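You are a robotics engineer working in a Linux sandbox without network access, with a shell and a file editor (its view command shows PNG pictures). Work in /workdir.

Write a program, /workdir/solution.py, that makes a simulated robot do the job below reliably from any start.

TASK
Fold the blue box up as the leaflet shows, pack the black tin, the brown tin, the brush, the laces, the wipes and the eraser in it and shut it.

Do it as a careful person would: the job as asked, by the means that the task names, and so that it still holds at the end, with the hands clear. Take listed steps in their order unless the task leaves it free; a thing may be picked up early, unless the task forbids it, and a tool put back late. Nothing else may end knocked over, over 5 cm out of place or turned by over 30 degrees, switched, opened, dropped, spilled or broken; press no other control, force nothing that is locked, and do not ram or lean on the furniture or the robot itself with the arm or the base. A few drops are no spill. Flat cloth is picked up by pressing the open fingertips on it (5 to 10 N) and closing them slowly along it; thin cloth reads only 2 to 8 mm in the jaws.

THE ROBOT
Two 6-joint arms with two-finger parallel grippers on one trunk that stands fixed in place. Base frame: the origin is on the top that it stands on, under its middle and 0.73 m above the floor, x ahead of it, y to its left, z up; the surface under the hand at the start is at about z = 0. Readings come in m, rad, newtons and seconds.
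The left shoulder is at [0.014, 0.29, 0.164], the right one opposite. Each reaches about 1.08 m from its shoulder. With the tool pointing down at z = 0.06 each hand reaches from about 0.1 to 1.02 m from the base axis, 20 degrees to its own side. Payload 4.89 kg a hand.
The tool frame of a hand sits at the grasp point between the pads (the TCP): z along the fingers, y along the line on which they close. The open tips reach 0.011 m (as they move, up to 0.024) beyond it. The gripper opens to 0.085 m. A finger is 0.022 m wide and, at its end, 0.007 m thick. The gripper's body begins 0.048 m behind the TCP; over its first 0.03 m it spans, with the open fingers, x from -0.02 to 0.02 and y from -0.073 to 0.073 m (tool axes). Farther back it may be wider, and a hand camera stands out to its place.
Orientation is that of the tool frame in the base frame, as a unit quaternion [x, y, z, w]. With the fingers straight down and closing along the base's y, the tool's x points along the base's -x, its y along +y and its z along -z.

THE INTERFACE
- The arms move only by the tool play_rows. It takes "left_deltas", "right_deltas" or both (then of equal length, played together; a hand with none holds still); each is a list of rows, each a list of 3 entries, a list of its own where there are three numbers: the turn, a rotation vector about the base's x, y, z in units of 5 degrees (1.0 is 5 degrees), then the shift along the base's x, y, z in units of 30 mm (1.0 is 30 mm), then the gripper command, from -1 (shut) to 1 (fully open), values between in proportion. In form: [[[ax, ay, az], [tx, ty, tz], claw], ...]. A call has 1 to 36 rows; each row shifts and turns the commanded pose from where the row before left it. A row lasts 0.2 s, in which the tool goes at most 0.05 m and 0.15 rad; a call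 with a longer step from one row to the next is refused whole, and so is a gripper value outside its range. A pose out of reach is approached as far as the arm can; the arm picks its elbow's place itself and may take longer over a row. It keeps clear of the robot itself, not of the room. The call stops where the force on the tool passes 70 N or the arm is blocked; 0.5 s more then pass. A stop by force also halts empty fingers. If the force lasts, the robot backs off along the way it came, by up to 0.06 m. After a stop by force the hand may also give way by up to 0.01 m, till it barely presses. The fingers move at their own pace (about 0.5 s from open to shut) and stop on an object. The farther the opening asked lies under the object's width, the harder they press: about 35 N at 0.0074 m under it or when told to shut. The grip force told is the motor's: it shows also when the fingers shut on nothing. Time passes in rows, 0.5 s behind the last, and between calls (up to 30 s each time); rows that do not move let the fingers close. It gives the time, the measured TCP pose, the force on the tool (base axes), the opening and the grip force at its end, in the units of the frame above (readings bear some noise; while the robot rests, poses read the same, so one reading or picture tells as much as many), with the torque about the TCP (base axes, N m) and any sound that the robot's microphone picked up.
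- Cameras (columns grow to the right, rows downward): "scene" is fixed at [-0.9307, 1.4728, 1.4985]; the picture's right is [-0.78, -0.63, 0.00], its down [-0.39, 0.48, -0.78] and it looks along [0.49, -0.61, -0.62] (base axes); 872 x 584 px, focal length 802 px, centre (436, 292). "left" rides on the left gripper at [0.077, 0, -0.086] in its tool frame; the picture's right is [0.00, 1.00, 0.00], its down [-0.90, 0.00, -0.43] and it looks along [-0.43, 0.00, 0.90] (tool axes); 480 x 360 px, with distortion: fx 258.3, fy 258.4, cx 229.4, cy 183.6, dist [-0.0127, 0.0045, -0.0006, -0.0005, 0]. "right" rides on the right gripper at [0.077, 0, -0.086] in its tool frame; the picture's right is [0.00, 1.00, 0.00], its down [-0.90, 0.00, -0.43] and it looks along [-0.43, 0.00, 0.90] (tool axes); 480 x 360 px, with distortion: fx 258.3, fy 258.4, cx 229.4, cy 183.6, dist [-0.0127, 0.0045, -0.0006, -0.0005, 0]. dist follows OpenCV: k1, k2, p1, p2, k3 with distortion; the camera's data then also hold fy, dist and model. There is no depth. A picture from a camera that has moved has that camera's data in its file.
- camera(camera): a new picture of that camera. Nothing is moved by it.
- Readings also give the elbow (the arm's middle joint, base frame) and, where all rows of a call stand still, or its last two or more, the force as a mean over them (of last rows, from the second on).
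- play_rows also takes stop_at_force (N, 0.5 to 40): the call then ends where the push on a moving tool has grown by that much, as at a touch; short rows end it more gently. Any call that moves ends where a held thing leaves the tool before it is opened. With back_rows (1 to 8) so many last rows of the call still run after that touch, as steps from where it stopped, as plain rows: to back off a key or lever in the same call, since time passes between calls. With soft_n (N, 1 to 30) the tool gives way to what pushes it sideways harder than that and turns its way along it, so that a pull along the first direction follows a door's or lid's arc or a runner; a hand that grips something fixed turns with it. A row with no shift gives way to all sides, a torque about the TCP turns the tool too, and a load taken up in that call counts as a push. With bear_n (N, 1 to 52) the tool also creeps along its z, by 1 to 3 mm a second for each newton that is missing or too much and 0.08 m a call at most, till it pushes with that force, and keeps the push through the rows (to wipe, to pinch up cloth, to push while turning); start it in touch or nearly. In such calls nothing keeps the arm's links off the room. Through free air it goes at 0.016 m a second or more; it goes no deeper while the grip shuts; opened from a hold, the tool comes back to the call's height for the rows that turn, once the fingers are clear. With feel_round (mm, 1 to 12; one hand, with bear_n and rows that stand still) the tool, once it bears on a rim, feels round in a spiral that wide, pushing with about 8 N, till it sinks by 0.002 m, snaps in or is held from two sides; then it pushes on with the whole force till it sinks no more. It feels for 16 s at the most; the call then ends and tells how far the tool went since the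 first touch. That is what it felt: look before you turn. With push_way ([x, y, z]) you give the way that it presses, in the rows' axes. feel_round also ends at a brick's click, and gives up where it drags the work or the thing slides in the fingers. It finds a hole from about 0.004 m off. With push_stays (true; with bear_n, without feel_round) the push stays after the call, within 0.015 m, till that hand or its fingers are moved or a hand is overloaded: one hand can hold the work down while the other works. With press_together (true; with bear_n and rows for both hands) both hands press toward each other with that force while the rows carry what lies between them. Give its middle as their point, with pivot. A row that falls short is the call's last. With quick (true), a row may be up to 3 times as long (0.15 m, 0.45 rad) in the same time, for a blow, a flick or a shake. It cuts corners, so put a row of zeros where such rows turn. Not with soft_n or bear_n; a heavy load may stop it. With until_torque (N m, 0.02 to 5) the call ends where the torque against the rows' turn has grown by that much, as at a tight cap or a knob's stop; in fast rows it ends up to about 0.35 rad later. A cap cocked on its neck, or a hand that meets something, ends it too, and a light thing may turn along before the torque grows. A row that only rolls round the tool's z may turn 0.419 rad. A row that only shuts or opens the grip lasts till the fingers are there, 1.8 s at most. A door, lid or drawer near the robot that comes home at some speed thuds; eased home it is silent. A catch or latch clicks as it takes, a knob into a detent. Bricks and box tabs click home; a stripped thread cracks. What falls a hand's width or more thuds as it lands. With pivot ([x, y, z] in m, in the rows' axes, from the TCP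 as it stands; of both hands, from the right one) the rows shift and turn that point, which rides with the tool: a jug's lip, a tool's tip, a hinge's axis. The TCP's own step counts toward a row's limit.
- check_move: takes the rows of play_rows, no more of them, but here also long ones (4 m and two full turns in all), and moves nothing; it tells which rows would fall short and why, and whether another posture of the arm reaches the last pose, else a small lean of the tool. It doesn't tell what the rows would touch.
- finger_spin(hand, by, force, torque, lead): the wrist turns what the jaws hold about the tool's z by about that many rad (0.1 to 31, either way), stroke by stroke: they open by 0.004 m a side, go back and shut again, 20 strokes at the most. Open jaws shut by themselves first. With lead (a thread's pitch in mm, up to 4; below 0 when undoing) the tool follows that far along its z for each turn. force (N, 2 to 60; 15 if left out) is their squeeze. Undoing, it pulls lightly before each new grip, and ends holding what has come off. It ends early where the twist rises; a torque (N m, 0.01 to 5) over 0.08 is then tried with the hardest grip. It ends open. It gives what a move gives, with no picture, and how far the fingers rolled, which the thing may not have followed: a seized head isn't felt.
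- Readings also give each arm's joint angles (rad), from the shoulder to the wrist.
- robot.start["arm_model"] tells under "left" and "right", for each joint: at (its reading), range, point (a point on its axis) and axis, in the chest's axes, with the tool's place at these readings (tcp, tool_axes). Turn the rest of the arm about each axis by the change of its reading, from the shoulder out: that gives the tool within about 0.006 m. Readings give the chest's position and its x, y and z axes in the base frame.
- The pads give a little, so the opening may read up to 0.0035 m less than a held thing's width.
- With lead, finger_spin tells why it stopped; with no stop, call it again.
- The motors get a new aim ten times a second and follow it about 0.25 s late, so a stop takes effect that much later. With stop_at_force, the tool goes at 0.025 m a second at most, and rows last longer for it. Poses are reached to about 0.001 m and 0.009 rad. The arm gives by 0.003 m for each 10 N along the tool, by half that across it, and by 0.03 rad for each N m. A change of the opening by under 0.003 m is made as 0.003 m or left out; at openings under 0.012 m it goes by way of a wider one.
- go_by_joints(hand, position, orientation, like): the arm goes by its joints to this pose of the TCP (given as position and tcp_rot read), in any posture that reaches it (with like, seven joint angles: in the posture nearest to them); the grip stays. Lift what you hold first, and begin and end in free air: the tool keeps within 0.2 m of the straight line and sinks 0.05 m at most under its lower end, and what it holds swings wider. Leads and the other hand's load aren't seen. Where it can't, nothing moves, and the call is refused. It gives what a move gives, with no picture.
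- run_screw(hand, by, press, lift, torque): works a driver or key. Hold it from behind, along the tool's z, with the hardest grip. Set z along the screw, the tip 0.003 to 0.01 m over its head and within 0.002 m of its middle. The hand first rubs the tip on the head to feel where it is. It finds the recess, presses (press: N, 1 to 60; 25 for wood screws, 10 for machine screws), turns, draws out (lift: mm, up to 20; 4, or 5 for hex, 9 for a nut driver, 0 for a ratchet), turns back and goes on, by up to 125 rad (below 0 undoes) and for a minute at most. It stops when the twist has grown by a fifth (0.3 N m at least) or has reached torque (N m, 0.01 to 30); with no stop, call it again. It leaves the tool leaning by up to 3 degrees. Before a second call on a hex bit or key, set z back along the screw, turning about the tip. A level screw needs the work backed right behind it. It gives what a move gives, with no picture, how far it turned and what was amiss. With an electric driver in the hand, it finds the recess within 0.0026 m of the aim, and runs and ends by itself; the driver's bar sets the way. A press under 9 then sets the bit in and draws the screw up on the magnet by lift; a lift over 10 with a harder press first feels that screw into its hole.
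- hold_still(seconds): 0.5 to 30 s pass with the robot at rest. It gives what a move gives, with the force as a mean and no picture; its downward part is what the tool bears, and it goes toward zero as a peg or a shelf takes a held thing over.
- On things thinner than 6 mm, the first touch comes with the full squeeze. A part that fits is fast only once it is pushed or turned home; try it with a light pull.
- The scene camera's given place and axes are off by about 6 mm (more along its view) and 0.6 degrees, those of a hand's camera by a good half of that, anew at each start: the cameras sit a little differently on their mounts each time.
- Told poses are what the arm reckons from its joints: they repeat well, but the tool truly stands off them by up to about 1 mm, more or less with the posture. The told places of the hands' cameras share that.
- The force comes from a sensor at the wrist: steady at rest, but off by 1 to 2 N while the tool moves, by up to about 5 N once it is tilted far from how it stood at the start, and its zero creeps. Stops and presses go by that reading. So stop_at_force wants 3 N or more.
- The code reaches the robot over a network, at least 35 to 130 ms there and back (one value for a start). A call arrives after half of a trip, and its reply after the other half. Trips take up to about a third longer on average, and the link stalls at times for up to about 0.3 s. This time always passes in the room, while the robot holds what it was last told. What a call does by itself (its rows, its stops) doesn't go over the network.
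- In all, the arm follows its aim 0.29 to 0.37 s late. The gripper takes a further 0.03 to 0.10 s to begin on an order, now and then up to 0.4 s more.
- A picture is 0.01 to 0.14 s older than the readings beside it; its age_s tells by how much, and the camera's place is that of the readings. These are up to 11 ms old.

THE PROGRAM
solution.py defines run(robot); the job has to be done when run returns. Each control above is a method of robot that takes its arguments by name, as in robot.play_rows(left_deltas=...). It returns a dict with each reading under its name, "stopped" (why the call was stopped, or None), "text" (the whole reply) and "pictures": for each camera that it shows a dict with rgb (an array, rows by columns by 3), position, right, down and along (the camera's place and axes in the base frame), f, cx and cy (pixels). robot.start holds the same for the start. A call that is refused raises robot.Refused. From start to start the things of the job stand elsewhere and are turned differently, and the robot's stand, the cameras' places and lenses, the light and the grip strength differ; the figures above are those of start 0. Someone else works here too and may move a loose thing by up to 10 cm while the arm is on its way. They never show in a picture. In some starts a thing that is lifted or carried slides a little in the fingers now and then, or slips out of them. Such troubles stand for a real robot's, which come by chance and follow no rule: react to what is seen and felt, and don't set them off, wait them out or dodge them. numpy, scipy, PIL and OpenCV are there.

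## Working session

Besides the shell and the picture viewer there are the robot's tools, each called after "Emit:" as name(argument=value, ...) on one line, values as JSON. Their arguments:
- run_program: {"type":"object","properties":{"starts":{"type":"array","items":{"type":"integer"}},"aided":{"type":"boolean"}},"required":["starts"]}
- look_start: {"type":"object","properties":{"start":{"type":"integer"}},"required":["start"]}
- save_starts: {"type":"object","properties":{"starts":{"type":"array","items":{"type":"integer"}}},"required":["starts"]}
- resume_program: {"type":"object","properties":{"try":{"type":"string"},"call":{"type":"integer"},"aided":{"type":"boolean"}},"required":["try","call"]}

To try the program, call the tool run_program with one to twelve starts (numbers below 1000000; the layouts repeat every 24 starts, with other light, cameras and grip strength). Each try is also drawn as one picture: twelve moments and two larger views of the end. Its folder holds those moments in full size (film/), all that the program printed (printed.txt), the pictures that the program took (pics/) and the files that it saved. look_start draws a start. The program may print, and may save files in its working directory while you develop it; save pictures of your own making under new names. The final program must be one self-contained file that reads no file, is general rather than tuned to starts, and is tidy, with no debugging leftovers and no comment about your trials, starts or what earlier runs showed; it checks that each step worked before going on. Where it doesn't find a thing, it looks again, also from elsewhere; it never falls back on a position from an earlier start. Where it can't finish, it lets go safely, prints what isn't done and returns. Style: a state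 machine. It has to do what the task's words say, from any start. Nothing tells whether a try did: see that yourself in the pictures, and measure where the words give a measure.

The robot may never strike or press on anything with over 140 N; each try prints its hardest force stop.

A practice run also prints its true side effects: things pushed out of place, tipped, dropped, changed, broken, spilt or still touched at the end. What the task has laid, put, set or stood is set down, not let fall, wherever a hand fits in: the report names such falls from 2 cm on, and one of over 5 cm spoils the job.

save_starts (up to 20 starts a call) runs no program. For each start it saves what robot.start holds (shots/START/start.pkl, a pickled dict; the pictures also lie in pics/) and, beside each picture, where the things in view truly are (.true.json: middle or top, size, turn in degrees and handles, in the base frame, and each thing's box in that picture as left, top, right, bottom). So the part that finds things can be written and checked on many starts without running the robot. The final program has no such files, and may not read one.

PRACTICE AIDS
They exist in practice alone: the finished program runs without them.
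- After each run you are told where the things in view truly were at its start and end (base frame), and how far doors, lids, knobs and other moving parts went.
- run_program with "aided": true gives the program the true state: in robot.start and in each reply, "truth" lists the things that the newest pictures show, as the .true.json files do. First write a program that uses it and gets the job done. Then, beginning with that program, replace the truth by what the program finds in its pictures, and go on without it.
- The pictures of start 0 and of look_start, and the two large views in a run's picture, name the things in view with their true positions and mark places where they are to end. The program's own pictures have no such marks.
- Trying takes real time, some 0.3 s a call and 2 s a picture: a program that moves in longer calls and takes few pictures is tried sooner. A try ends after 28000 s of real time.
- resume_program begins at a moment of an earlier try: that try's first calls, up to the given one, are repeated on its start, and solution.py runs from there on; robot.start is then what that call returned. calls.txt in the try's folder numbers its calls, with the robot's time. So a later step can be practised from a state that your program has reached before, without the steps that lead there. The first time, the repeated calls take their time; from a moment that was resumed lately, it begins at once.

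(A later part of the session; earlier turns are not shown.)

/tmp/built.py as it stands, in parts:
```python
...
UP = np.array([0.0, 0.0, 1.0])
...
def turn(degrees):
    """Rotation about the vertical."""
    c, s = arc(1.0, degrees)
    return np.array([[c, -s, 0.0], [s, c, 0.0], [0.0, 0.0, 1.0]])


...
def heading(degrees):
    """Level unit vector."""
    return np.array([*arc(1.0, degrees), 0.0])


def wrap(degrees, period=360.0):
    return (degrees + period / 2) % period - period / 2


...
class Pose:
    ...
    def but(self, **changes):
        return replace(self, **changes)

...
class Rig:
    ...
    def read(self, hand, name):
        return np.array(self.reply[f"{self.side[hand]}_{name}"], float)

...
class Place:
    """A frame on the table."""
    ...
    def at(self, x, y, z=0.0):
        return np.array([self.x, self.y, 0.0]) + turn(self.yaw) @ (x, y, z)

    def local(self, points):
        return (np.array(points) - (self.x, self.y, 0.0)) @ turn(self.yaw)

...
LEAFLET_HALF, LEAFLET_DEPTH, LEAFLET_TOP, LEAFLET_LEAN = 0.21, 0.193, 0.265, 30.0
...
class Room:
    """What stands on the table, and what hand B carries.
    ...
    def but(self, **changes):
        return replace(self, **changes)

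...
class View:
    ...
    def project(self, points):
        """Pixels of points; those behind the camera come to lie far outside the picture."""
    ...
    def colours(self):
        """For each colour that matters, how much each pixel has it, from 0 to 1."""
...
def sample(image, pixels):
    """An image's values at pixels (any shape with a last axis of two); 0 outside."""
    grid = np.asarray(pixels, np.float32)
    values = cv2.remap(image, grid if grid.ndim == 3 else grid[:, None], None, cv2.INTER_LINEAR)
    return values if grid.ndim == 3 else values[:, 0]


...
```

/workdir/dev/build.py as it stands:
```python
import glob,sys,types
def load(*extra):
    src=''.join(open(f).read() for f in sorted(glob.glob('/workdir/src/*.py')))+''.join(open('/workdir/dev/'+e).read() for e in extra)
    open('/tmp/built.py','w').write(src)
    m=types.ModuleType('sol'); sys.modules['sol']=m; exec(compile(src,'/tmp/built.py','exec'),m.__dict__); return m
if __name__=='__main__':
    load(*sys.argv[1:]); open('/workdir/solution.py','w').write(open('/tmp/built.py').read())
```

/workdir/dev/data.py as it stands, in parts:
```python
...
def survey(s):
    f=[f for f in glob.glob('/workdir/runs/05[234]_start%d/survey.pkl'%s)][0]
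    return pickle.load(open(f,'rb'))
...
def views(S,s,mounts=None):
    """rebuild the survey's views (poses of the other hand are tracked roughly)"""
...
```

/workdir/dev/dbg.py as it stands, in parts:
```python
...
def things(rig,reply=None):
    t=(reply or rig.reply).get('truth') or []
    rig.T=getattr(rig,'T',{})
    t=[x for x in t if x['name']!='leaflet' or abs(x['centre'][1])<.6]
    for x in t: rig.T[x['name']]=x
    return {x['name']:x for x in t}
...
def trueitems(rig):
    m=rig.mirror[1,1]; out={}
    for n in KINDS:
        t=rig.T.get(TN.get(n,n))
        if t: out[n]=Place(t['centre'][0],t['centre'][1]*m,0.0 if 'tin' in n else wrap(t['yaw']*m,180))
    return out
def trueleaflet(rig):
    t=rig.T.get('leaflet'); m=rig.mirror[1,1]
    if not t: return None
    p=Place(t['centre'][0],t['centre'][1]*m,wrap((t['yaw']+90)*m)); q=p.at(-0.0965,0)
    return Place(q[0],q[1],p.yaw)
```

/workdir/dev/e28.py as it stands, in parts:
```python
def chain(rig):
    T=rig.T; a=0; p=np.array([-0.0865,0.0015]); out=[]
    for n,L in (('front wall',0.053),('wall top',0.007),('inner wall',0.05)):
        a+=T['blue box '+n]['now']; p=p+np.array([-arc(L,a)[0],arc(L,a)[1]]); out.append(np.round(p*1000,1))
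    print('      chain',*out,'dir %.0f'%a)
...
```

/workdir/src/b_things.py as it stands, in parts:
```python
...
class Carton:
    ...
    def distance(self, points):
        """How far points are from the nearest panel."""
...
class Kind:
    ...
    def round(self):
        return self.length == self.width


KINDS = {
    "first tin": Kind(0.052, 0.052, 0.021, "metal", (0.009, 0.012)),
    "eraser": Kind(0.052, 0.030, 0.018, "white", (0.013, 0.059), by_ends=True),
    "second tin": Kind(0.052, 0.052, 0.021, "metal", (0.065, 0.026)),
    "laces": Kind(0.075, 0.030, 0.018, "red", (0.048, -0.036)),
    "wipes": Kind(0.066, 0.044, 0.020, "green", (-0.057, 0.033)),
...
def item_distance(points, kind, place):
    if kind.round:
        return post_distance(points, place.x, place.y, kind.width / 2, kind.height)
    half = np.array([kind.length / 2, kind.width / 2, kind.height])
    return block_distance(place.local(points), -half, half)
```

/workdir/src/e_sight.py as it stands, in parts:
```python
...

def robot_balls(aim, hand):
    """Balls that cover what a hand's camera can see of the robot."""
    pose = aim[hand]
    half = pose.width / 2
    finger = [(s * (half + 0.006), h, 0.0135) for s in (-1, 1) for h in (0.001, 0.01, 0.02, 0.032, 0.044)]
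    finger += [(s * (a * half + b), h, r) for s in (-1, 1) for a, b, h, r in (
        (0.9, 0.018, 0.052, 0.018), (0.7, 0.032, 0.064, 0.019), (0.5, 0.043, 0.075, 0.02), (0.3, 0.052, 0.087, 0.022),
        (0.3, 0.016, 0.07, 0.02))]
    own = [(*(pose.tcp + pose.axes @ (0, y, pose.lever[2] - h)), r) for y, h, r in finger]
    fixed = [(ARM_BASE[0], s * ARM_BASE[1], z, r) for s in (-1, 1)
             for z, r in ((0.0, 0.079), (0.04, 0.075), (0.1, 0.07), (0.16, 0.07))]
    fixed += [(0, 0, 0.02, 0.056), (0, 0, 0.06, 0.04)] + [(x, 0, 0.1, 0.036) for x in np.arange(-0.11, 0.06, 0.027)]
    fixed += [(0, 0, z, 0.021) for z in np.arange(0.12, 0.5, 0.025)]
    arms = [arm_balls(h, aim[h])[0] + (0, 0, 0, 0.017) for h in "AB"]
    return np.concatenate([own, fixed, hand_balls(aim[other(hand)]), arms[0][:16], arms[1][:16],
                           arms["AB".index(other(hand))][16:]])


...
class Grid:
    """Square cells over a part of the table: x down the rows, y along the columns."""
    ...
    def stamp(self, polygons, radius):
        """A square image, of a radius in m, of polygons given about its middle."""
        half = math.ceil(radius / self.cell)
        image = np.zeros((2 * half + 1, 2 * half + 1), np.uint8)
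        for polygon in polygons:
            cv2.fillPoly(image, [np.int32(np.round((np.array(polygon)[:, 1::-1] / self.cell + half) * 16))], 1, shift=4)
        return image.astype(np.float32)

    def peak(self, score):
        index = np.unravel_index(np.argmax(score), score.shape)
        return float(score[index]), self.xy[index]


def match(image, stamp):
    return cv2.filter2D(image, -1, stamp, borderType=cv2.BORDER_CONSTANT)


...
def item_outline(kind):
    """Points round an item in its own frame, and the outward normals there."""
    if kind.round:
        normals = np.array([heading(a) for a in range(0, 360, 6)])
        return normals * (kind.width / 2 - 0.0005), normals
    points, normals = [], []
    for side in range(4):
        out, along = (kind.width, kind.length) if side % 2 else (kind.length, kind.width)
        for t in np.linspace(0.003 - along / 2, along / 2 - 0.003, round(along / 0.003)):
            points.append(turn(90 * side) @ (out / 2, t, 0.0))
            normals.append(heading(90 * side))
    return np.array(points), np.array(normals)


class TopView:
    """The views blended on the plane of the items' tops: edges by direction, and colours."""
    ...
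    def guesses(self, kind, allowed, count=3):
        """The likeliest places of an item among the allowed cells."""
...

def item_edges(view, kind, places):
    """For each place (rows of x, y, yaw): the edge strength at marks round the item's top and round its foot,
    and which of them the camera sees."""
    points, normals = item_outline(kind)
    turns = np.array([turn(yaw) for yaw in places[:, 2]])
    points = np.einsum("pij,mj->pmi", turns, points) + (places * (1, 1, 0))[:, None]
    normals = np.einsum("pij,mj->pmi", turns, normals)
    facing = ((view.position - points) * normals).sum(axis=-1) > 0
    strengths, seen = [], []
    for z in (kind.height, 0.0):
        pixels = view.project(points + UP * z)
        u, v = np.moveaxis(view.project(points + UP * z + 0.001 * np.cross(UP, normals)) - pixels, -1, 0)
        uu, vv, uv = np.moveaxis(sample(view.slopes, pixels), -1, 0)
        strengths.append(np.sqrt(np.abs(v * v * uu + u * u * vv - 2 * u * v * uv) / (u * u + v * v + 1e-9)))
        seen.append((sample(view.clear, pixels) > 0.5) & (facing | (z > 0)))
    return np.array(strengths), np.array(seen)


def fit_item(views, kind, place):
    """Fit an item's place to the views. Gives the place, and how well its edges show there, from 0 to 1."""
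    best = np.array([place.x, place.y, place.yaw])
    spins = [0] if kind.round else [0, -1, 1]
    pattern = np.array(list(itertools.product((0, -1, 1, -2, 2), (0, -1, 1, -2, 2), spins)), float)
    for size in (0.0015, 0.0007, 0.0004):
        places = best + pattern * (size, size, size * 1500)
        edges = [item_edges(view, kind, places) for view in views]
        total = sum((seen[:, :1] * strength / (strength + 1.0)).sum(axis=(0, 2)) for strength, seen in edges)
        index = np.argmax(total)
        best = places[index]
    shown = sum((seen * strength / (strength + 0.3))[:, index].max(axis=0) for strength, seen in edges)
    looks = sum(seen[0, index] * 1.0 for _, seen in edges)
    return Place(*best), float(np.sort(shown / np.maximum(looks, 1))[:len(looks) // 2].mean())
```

```bash
cd /workdir && cat > /tmp/v4.py <<'EOF'
import sys,pickle,time; sys.path.insert(0,'/workdir/dev')
import build,data,numpy as np,cv2
S=build.load('dbg.py')
M=pickle.load(open('/workdir/dev/mounts.pkl','rb')); ims=[]
for s in (0,2,4,7,13,21,23,11):
    vs,r,m=data.views(S,s,M[s]); T=S.trueitems(r)
    for n in ('first tin','second tin','brush'):
        v=[v for v in vs if v.tag==n][0]; p=T[n]; k=S.KINDS[n]
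        u=np.arange(-.06,.06,.0005); P=np.array([[p.at(a,b,k.height) for b in u] for a in u])
        im=np.clip(S.sample(v.rgb,v.project(P))[...,::-1],0,255).astype('u1').copy()
        for d in range(-50,51,10): cv2.line(im,(120+2*d,0),(120+2*d,6),(0,255,255)); cv2.line(im,(0,120+2*d),(6,120+2*d),(0,255,255))
        ims.append(im)
ims=np.array(ims).reshape(8,3,240,240,3)
cv2.imwrite('/tmp/a.jpg',np.vstack([np.hstack(ims[:,i]) for i in range(3)]),[1,92])
EOF
python /tmp/v4.py
```

```text
(no output)
```

View /tmp/a.jpg

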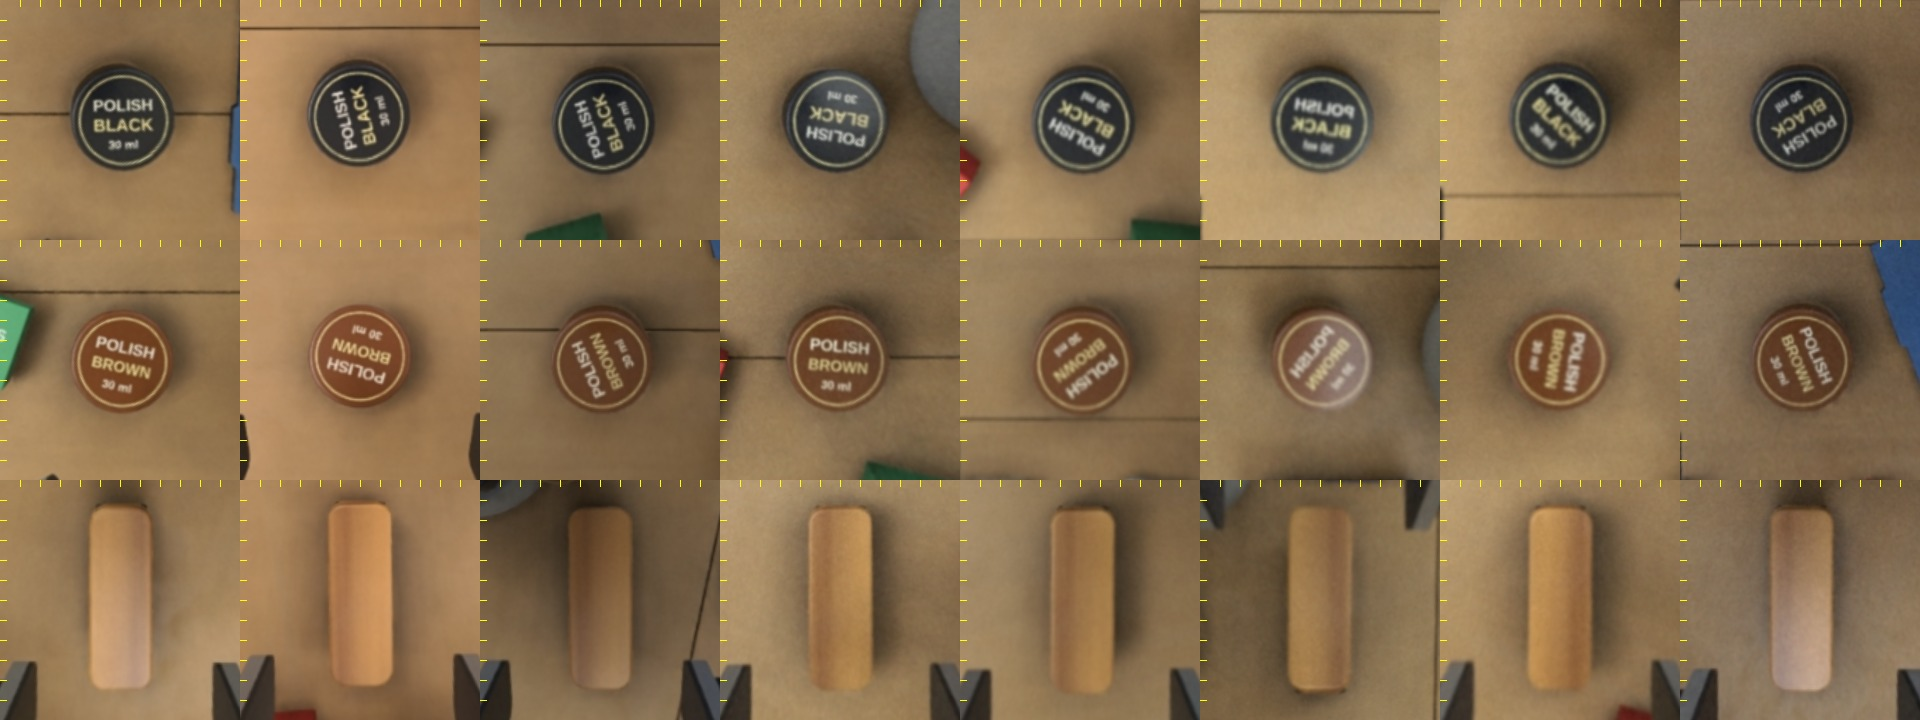

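```bash
cd /workdir && python - <<'EOF'
p='src/e_sight.py'; s=open(p).read()
s=s.replace('''    """Points round an item in its own frame, and the outward normals there."""
    if kind.round:
        normals = np.array([heading(a) for a in range(0, 360, 6)])
        return normals * (kind.width / 2 - 0.0005), normals
''','''    """Points round an item (a tin: on its label's ring) in its own frame, and the outward normals there."""
    if kind.round:
        normals = np.array([heading(a) for a in range(0, 360, 6)])
        return normals * 0.022, normals
''')
a=s.index('def item_edges(')
s=s[:a]+'''def item_edges(view, kind, places):
    """How clearly the marks of an item's outline show at each place (rows of x, y, yaw), and which are in view."""
    points, normals = item_outline(kind)
    turns = np.array([turn(yaw) for yaw in places[:, 2]])
    points = np.einsum("pij,mj->pmi", turns, points) + (places * (1, 1, 0) + UP * kind.height)[:, None]
    normals = np.einsum("pij,mj->pmi", turns, normals)
    seen = sample(view.clear, view.project(points)) > 0.5
    if kind.round:
        ring, inner, outer = (np.sqrt(sample(view.rgb, view.project(points + by * normals)).mean(axis=-1) + 10)
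                              for by in (0.0, -0.0025, 0.0025))
        return seen * np.maximum(ring - (inner + outer) / 2, 0), seen

    def across(marks):
        pixels = view.project(marks)
        u, v = np.moveaxis(view.project(marks + 0.001 * np.cross(UP, normals)) - pixels, -1, 0)
        uu, vv, uv = np.moveaxis(sample(view.slopes, pixels), -1, 0)
        return np.sqrt(np.abs(v * v * uu + u * u * vv - 2 * u * v * uv) / (u * u + v * v + 1e-9))

    facing = ((view.position - points) * normals).sum(axis=-1) > 0
    return seen * (across(points) + 0.5 * facing * across(points * (1, 1, 0))), seen


def fit_item(views, kind, place):
    """Fit an item's place to the views. Gives the place, and how well its outline shows there, from 0 to 1."""
    best = np.array([place.x, place.y, place.yaw])
    spins = [0] if kind.round else [0, -1, 1]
    pattern = np.array(list(itertools.product((0, -1, 1, -2, 2), (0, -1, 1, -2, 2), spins)), float)
    for size in (0.0015, 0.0007, 0.0004):
        places = best + pattern * (size, size, size * 1500)
        strength, seen = np.array([item_edges(view, kind, places) for view in views]).swapaxes(0, 1)
        index = np.argmax((strength / (strength + 1.5)).sum(axis=(0, 2)))
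        best = places[index]
    shown = (strength / (strength + 0.3)).sum(axis=0)[index] / np.maximum(seen.sum(axis=0)[index], 1)
    return Place(*best), float(np.sort(shown)[:len(shown) // 2].mean())
'''
open(p,'w').write(s)
EOF
cat > /tmp/v5.py <<'EOF'
import sys,pickle,time; sys.path.insert(0,'/workdir/dev')
import build,data,numpy as np,cv2
S=build.load('dbg.py')
M=pickle.load(open('/workdir/dev/mounts.pkl','rb')); st={}
def foot(g,k,p): return S.item_distance(g.points(0.01).reshape(-1,3),k,p).reshape(g.xy.shape[:2])>.012
for s in eval(sys.argv[1]):
    vs,r,m=data.views(S,s,M[s]); T=S.trueitems(r); t0=time.time()
    g=S.Grid((-.07,-.58),(.55,.16),.0025); top=S.TopView(vs[:8],g); ok=np.ones(g.xy.shape[:2],bool)
    def rec(mode,n,views,top,ok):
        k=S.KINDS[n]
        p,q=max([S.fit_item(views,k,p) for p in top.guesses(k,ok)],key=lambda f:f[1])
        tr=T[n] if 'tin' not in n else min((T['first tin'],T['second tin']),key=p.apart)
        ok2=ok&foot(top.grid,k,tr)
        if 'tin' in n: ok2&=foot(top.grid,k,T['first tin'])&foot(top.grid,k,T['second tin'])
        p2,q2=max([S.fit_item(views,k,p) for p in top.guesses(k,ok2)],key=lambda f:f[1])
        d=tr.local(p.at(0,0))*1e3
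        st.setdefault((mode,n),[]).append((d[0],d[1],S.wrap(p.yaw-tr.yaw,180),q,q2,s)); return p
    for n in ('laces','wipes','eraser','first tin','second tin','brush'):
        p=rec('survey',n,vs[:8],top,ok); ok&=foot(g,S.KINDS[n],p)
    for v in vs[8:]:
        n=v.tag; c=np.array([T[n].x,T[n].y]); g=S.Grid(c-.17,c+.17,.002); top=S.TopView([v],g)
        ok=np.abs(g.xy-c).max(-1)<.12
        for o,p in T.items():
            if o!=n: ok&=foot(g,S.KINDS[o],p)
        rec('hover',n,[v],top,ok)
for k,a in sorted(st.items()):
    a=np.array(a); w=np.hypot(a[:,0],a[:,1]).argmax()
    print(k,'mean',a[:,:3].mean(0).round(1),'sd',a[:,:3].std(0).round(1),'worst',a[w,[0,1,2,5]].round(1),'q',np.sort(a[:,3])[:3].round(2),'absent',np.sort(a[:,4])[-3:].round(2),a[a[:,4].argmax(),5])
EOF
time python /tmp/v5.py "range(24)"
```

```text
('hover', 'brush') mean [-0.9 -0.  -0.2] sd [1.2 0.6 0.6] worst [-3.   0.5 -1.3  5. ] q [0.44 0.48 0.5 ] absent [0.26 0.29 0.3 ] 18.0
('hover', 'eraser') mean [-0.1  0.1 -0.2] sd [0.7 1.1 0.4] worst [ 0.5 -3.8  0.3  2. ] q [0.87 0.87 0.88] absent [0.33 0.38 0.59] 11.0
('hover', 'first tin') mean [0.  0.5 0. ] sd [1.  0.9 0. ] worst [2.  1.7 0.  4. ] q [0.88 0.88 0.9 ] absent [0.05 0.06 0.06] 2.0
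('hover', 'laces') mean [0.1 0.3 0. ] sd [1.  0.7 0.3] worst [-2.6  0.2  0.2  6. ] q [0.68 0.7  0.71] absent [0.34 0.35 0.4 ] 11.0
('hover', 'second tin') mean [0.1 0.6 0. ] sd [1.1 0.9 0. ] worst [-2.2  2.9  0.   6. ] q [0.84 0.86 0.87] absent [0.07 0.07 0.08] 17.0
('hover', 'wipes') mean [0.1 0.4 0.1] sd [1.2 0.9 0.3] worst [-2.2  2.   0.   6. ] q [0.55 0.72 0.72] absent [0.25 0.26 0.31] 18.0
('survey', 'brush') mean [-0.2 -0.  -0.1] sd [1.2 0.8 0.6] worst [-2.9 -0.2 -0.8  6. ] q [0.53 0.54 0.55] absent [0.46 0.54 0.62] 14.0
('survey', 'eraser') mean [-0.1  0.2 -0.3] sd [1.  1.1 0.7] worst [-1.2  3.1 -1.2  6. ] q [0.86 0.86 0.86] absent [0.66 0.66 0.66] 21.0
('survey', 'first tin') mean [-0.2  0.2  0. ] sd [0.9 0.9 0. ] worst [-2.8  1.3  0.   6. ] q [0.45 0.56 0.59] absent [0.08 0.08 0.08] 20.0
('survey', 'laces') mean [-0.2  0.2 -0.2] sd [0.8 1.3 0.6] worst [-1.5  4.4 -1.  13. ] q [0.66 0.69 0.69] absent [0.49 0.5  0.55] 2.0
('survey', 'second tin') mean [-0.1  0.2  0. ] sd [0.8 0.9 0. ] worst [ 1.1 -2.   0.   7. ] q [0.42 0.49 0.54] absent [0.08 0.08 0.08] 20.0
('survey', 'wipes') mean [-0.   0.2 -0. ] sd [1.  0.9 0.6] worst [1.6 1.4 0.2 5. ] q [0.74 0.75 0.75] absent [0.49 0.49 0.49] 23.0
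real	2m51.041s
user	2m50.932s
sys	0m0.304s
```

```bash
cd /workdir && cat > /tmp/v6.py <<'EOF'
import sys,pickle,time; sys.path.insert(0,'/workdir/dev')
import build,data,numpy as np,cv2
S=build.load('dbg.py')
M=pickle.load(open('/workdir/dev/mounts.pkl','rb')); ims=[]
for s in (1,21,2,6,10,17):
    vs,r,m=data.views(S,s,M[s]); l=S.trueleaflet(r)
    g=S.Grid((-.25,-.62),(.65,.68),.002); a=0;w=0;c=0
    for v in vs[:8]:
        px=v.project(g.points(0)); k=S.sample(v.clear,px); a=a+S.sample(v.rgb,px)*k[...,None]; w=w+k; c=c+S.sample(v.colours['white'],px)*k
    im=np.clip(a/np.maximum(w,1e-3)[...,None],0,255).astype('u1')[...,::-1].copy()
    for e in (-.21,.21):
        p=(l.at(0,e)[:2]-g.low)/g.cell; cv2.circle(im,(int(p[1]),int(p[0])),3,(0,0,255),1)
    cv2.putText(im,str(s),(4,16),0,.55,(0,0,255),2); ims.append(im)
cv2.imwrite('/tmp/a.jpg',np.vstack([np.hstack(ims[:3]),np.hstack(ims[3:])]),[1,90])
for s in range(24):
    r=data.R(data.survey(s)[1]); l=S.trueleaflet(r); print(s,'%.3f %.3f %.0f'%(l.x,l.y,l.yaw),end=' | ')
EOF
python /tmp/v6.py
```

```text
0 0.500 0.160 -3 | 1 -0.095 0.076 -173 | 2 0.351 0.243 1 | 3 0.366 0.273 -8 | 4 0.355 0.347 7 | 5 0.443 0.169 -5 | 6 0.338 0.265 5 | 7 0.384 0.305 0 | 8 0.428 0.171 11 | 9 0.406 0.267 -2 | 10 0.397 0.160 2 | 11 0.485 0.072 13 | 12 0.481 0.149 17 | 13 0.413 0.260 -10 | 14 0.356 0.359 4 | 15 0.371 0.270 0 | 16 0.382 0.178 -1 | 17 0.464 0.090 6 | 18 0.503 -0.022 7 | 19 0.398 0.221 -5 | 20 0.455 0.227 -13 | 21 -0.153 0.089 -174 | 22 0.362 0.165 -1 | 23 0.452 0.172 0 | 
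```

View /tmp/a.jpg

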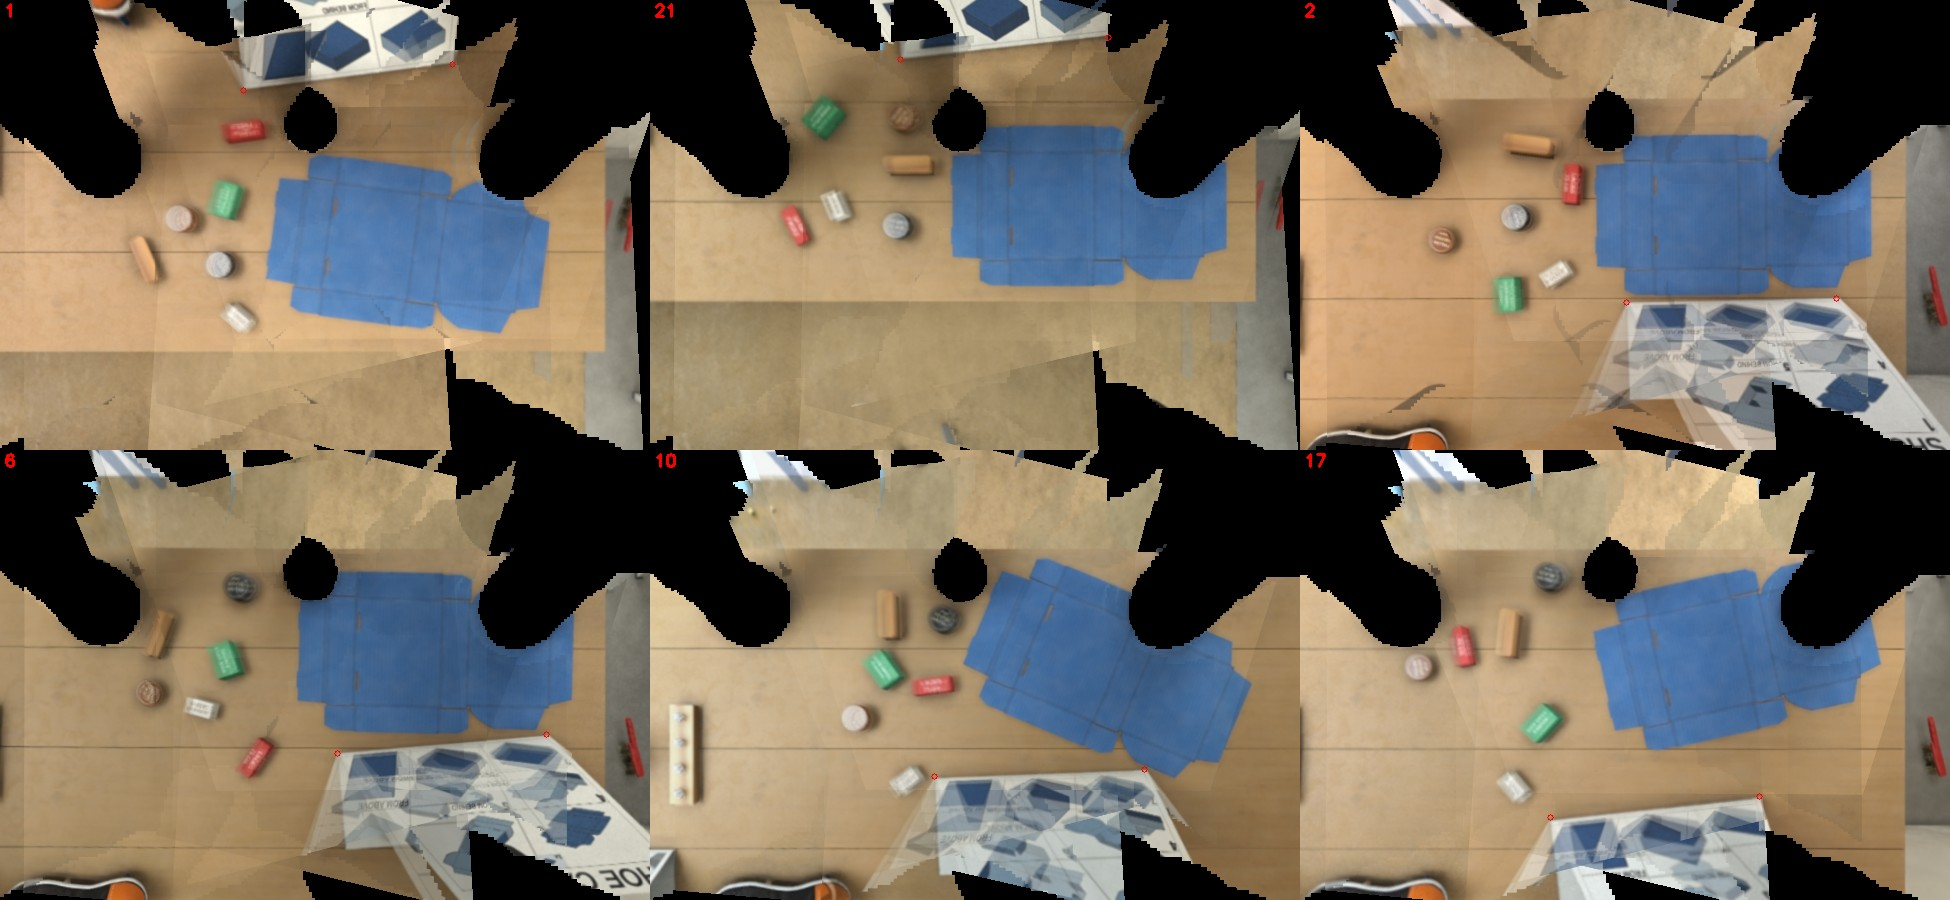

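```bash
cd /workdir && python - <<'EOF'
p='src/e_sight.py'; s=open(p).read()
s=s.replace('''    shown = (strength / (strength + 0.3)).sum(axis=0)[index] / np.maximum(seen.sum(axis=0)[index], 1)
    return Place(*best), float(np.sort(shown)[:len(shown) // 2].mean())
''','''    shown = (strength / (strength + 0.3)).sum(axis=0)[index] / np.maximum(seen.sum(axis=0)[index], 1)
    return Place(*best), float(np.sort(shown)[:len(shown) // 2].mean())


def find_items(views, room, names, low, high):
    """The places of those named items that are seen between two corners, clear of the room's other things."""
    grid = Grid(np.subtract(low, 0.05), np.add(high, 0.05), 0.0025)
    top = TopView(views, grid)
    within = ((grid.xy > low) & (grid.xy < high)).all(axis=-1)
    others = {name: place for name, place in room.items.items() if name not in names}
    found = {}
    for name in sorted(names, key=lambda name: COLOURS.index(KINDS[name].colour)):
        kind = KINDS[name]
        free = Room(room.leaflet, None, {**others, **found}).distance(grid.points(0.01).reshape(-1, 3)) > 0.01
        fits = []
        for guess in top.guesses(kind, within & free.reshape(within.shape)):
            place, shown = fit_item(views, kind, guess)
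            inside = place.at(0, 0) + 0.7 * item_outline(kind)[0] @ turn(place.yaw).T
            colour = sample(top.colours[kind.colour], (inside[:, 1::-1] - grid.low[::-1]) / grid.cell).mean()
            fits.append((shown * min(1.0, colour / 0.75), place))
        score, place = max(fits, key=lambda fit: fit[0])
        if DEBUG is not None: DEBUG.append((name, score))
        if score > LEAST_SHOWN[kind.colour]:
            found[name] = place
    return found


def find_leaflet(views):
    """The leaflet's place, by the white line of its foot; None where there is none."""
    grid = Grid((-0.35, -0.45), (0.7, 0.7), 0.003)
    paper, seen = 0.0, 0.0
    for view in views:
        pixels = view.project(grid.points(0.0))
        paper = paper + sample(view.colours["white"] * view.clear, pixels)
        seen = seen + sample(view.clear, pixels)
    paper = (2 * paper - seen) / np.maximum(seen, 1.0)
    best = (0.3, None)
    for yaw in itertools.chain(range(-30, 31), range(150, 211)):
        def strip(near, half):
            return grid.stamp([np.array([(near, -half, 0), (0.008, -half, 0), (0.008, half, 0), (near, half, 0)])
                               @ turn(yaw).T], 0.25)
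        foot, about = strip(0.0015, LEAFLET_HALF), strip(-0.008, LEAFLET_HALF + 0.025)
        behind = (grid.xy[..., 0] < 0.1) == (yaw > 90)
        value, (x, y) = grid.peak(match(paper, (2 * foot - about) / about.sum()) * behind)
        best = max(best, (value, Place(x, y, yaw)), key=lambda pair: pair[0])
    if DEBUG is not None: DEBUG.append(('leaflet', best[0]))
    return best[1]
''')
s=s.replace('''def robot_balls(aim, hand):''','''LEAST_SHOWN = {"red": 0.45, "green": 0.45, "white": 0.55, "metal": 0.25, "wood": 0.38}
COLOURS = list(LEAST_SHOWN)
DEBUG = None


def robot_balls(aim, hand):''')
open(p,'w').write(s)
EOF
cat > /tmp/v7.py <<'EOF'
import sys,pickle,time; sys.path.insert(0,'/workdir/dev')
import build,data,numpy as np,cv2
S=build.load('dbg.py')
M=pickle.load(open('/workdir/dev/mounts.pkl','rb'))
for s in eval(sys.argv[1]):
    vs,r,m=data.views(S,s,M[s]); T=S.trueitems(r); t0=time.time(); S.DEBUG=[]
    l=S.find_leaflet(vs[:8]); tl=S.trueleaflet(r); t1=time.time()
    f=S.find_items(vs[:8],S.Room(l),list(S.KINDS),(-.05,-.5),(.52,.14)); t2=time.time()
    err=max(min(np.hypot(p.x-q.x,p.y-q.y) for o,q in T.items() if S.KINDS[o].colour==S.KINDS[n].colour) for n,p in f.items())
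    extra=S.find_items(vs[:8],S.Room(l,None,{**T}).but(items={k:v for k,v in T.items()}),[],(-.05,-.5),(.52,.14))
    neg=[]
    for n in ('laces','wipes','eraser','first tin','brush'):
        S.KINDS['x']=S.KINDS[n]; d=S.DEBUG; S.DEBUG=[]; S.find_items(vs[:8],S.Room(l,None,T),['x'],(-.05,-.5),(.52,.14)); neg.append(S.DEBUG[0][1]); S.DEBUG=d; del S.KINDS['x']
    print(s,(tl.local(l.at(0,0))[:2]*1e3).round(),round(S.wrap(l.yaw-tl.yaw),1),len(f),'%.1f'%(err*1e3),np.round([d[1] for d in S.DEBUG],2),'neg',np.round(neg,2),'%.1f %.1f'%(t1-t0,t2-t1))
EOF
(python /tmp/v7.py "range(12)" > /tmp/o1 &  python /tmp/v7.py "range(12,24)" > /tmp/o2; wait; cat /tmp/o1 /tmp/o2)
```

```text
0 [2. 5.] -1.0 6 1.3 [0.82 0.79 0.78 0.89 0.79 0.76 0.71] neg [0.26 0.19 0.3  0.04 0.35] 1.0 3.0
1 [ 2. -3.] 0.0 6 0.7 [0.82 0.75 0.77 0.86 0.67 0.66 0.61] neg [0.41 0.34 0.31 0.06 0.36] 0.9 2.8
2 [-1.  3.] 0.0 6 1.2 [0.77 0.74 0.76 0.89 0.73 0.66 0.71] neg [0.29 0.31 0.32 0.09 0.33] 1.0 2.9
3 [-0.  6.] -1.0 6 0.9 [0.88 0.73 0.78 0.9  0.65 0.59 0.71] neg [0.25 0.16 0.31 0.06 0.41] 0.9 2.9
4 [0. 4.] 0.0 6 2.6 [0.8  0.69 0.75 0.88 0.71 0.6  0.54] neg [0.43 0.3  0.14 0.04 0.35] 0.9 3.0
5 [2. 5.] -1.0 6 2.1 [0.81 0.74 0.77 0.9  0.71 0.61 0.73] neg [0.36 0.23 0.38 0.05 0.24] 0.9 2.9
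6 [-3. 12.] -1.0 6 3.3 [0.79 0.73 0.75 0.88 0.72 0.56 0.58] neg [0.12 0.25 0.29 0.04 0.46] 0.9 2.7
7 [1. 4.] 0.0 6 2.8 [0.83 0.72 0.78 0.9  0.71 0.62 0.63] neg [0.24 0.17 0.21 0.07 0.41] 0.9 3.0
8 [2. 0.] -1.0 6 1.8 [0.92 0.72 0.77 0.91 0.71 0.61 0.62] neg [0.2  0.14 0.45 0.04 0.34] 0.9 2.9
9 [ 0. -0.] 0.0 6 2.1 [0.84 0.74 0.79 0.89 0.67 0.58 0.57] neg [0.28 0.14 0.21 0.04 0.36] 0.9 2.8
10 [1. 2.] 0.0 6 1.2 [0.8  0.73 0.76 0.87 0.73 0.66 0.7 ] neg [0.19 0.29 0.2  0.04 0.41] 0.9 2.8
11 [3. 2.] 0.0 6 1.1 [0.72 0.74 0.75 0.89 0.79 0.76 0.53] neg [0.25 0.22 0.46 0.09 0.37] 0.9 3.1
12 [2. 7.] -1.0 6 1.8 [0.84 0.75 0.75 0.88 0.67 0.64 0.65] neg [0.23 0.17 0.3  0.06 0.13] 1.0 2.9
13 [1. 5.] 0.0 6 4.6 [0.88 0.71 0.75 0.89 0.69 0.54 0.59] neg [0.44 0.18 0.23 0.04 0.36] 0.9 3.0
14 [-0.  4.] 0.0 6 1.1 [0.95 0.77 0.77 0.9  0.74 0.71 0.66] neg [0.24 0.28 0.23 0.05 0.22] 0.9 2.9
15 [-0.  3.] 0.0 6 1.9 [0.82 0.72 0.74 0.88 0.56 0.55 0.72] neg [0.19 0.23 0.27 0.06 0.38] 0.9 2.9
16 [ 0. -1.] 0.0 6 1.1 [0.75 0.74 0.76 0.89 0.72 0.66 0.73] neg [0.32 0.25 0.26 0.06 0.44] 0.9 3.0
17 [ 2. -0.] 0.0 6 1.0 [0.86 0.72 0.75 0.86 0.59 0.49 0.67] neg [0.3  0.26 0.34 0.04 0.43] 0.9 2.8
18 [ 1. -2.] -1.0 6 1.9 [0.84 0.73 0.76 0.89 0.74 0.63 0.72] neg [0.25 0.32 0.38 0.05 0.42] 0.9 2.7
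19 [ 1. 10.] -1.0 6 1.1 [0.77 0.69 0.78 0.89 0.64 0.63 0.67] neg [0.29 0.22 0.32 0.11 0.23] 0.9 2.8
20 [0. 8.] 0.0 6 2.1 [0.82 0.72 0.78 0.86 0.64 0.64 0.55] neg [0.2  0.2  0.32 0.04 0.44] 0.9 3.0
21 [ 3. 11.] -1.0 6 1.9 [0.85 0.66 0.75 0.88 0.67 0.57 0.74] neg [0.27 0.4  0.36 0.06 0.34] 0.9 2.9
22 [2. 6.] 0.0 6 1.0 [0.79 0.74 0.76 0.89 0.7  0.61 0.68] neg [0.35 0.2  0.34 0.04 0.28] 0.9 2.7
23 [-0.  2.] 0.0 6 1.2 [0.88 0.71 0.77 0.87 0.45 0.42 0.68] neg [0.12 0.37 0.4  0.05 0.38] 0.9 2.9
```

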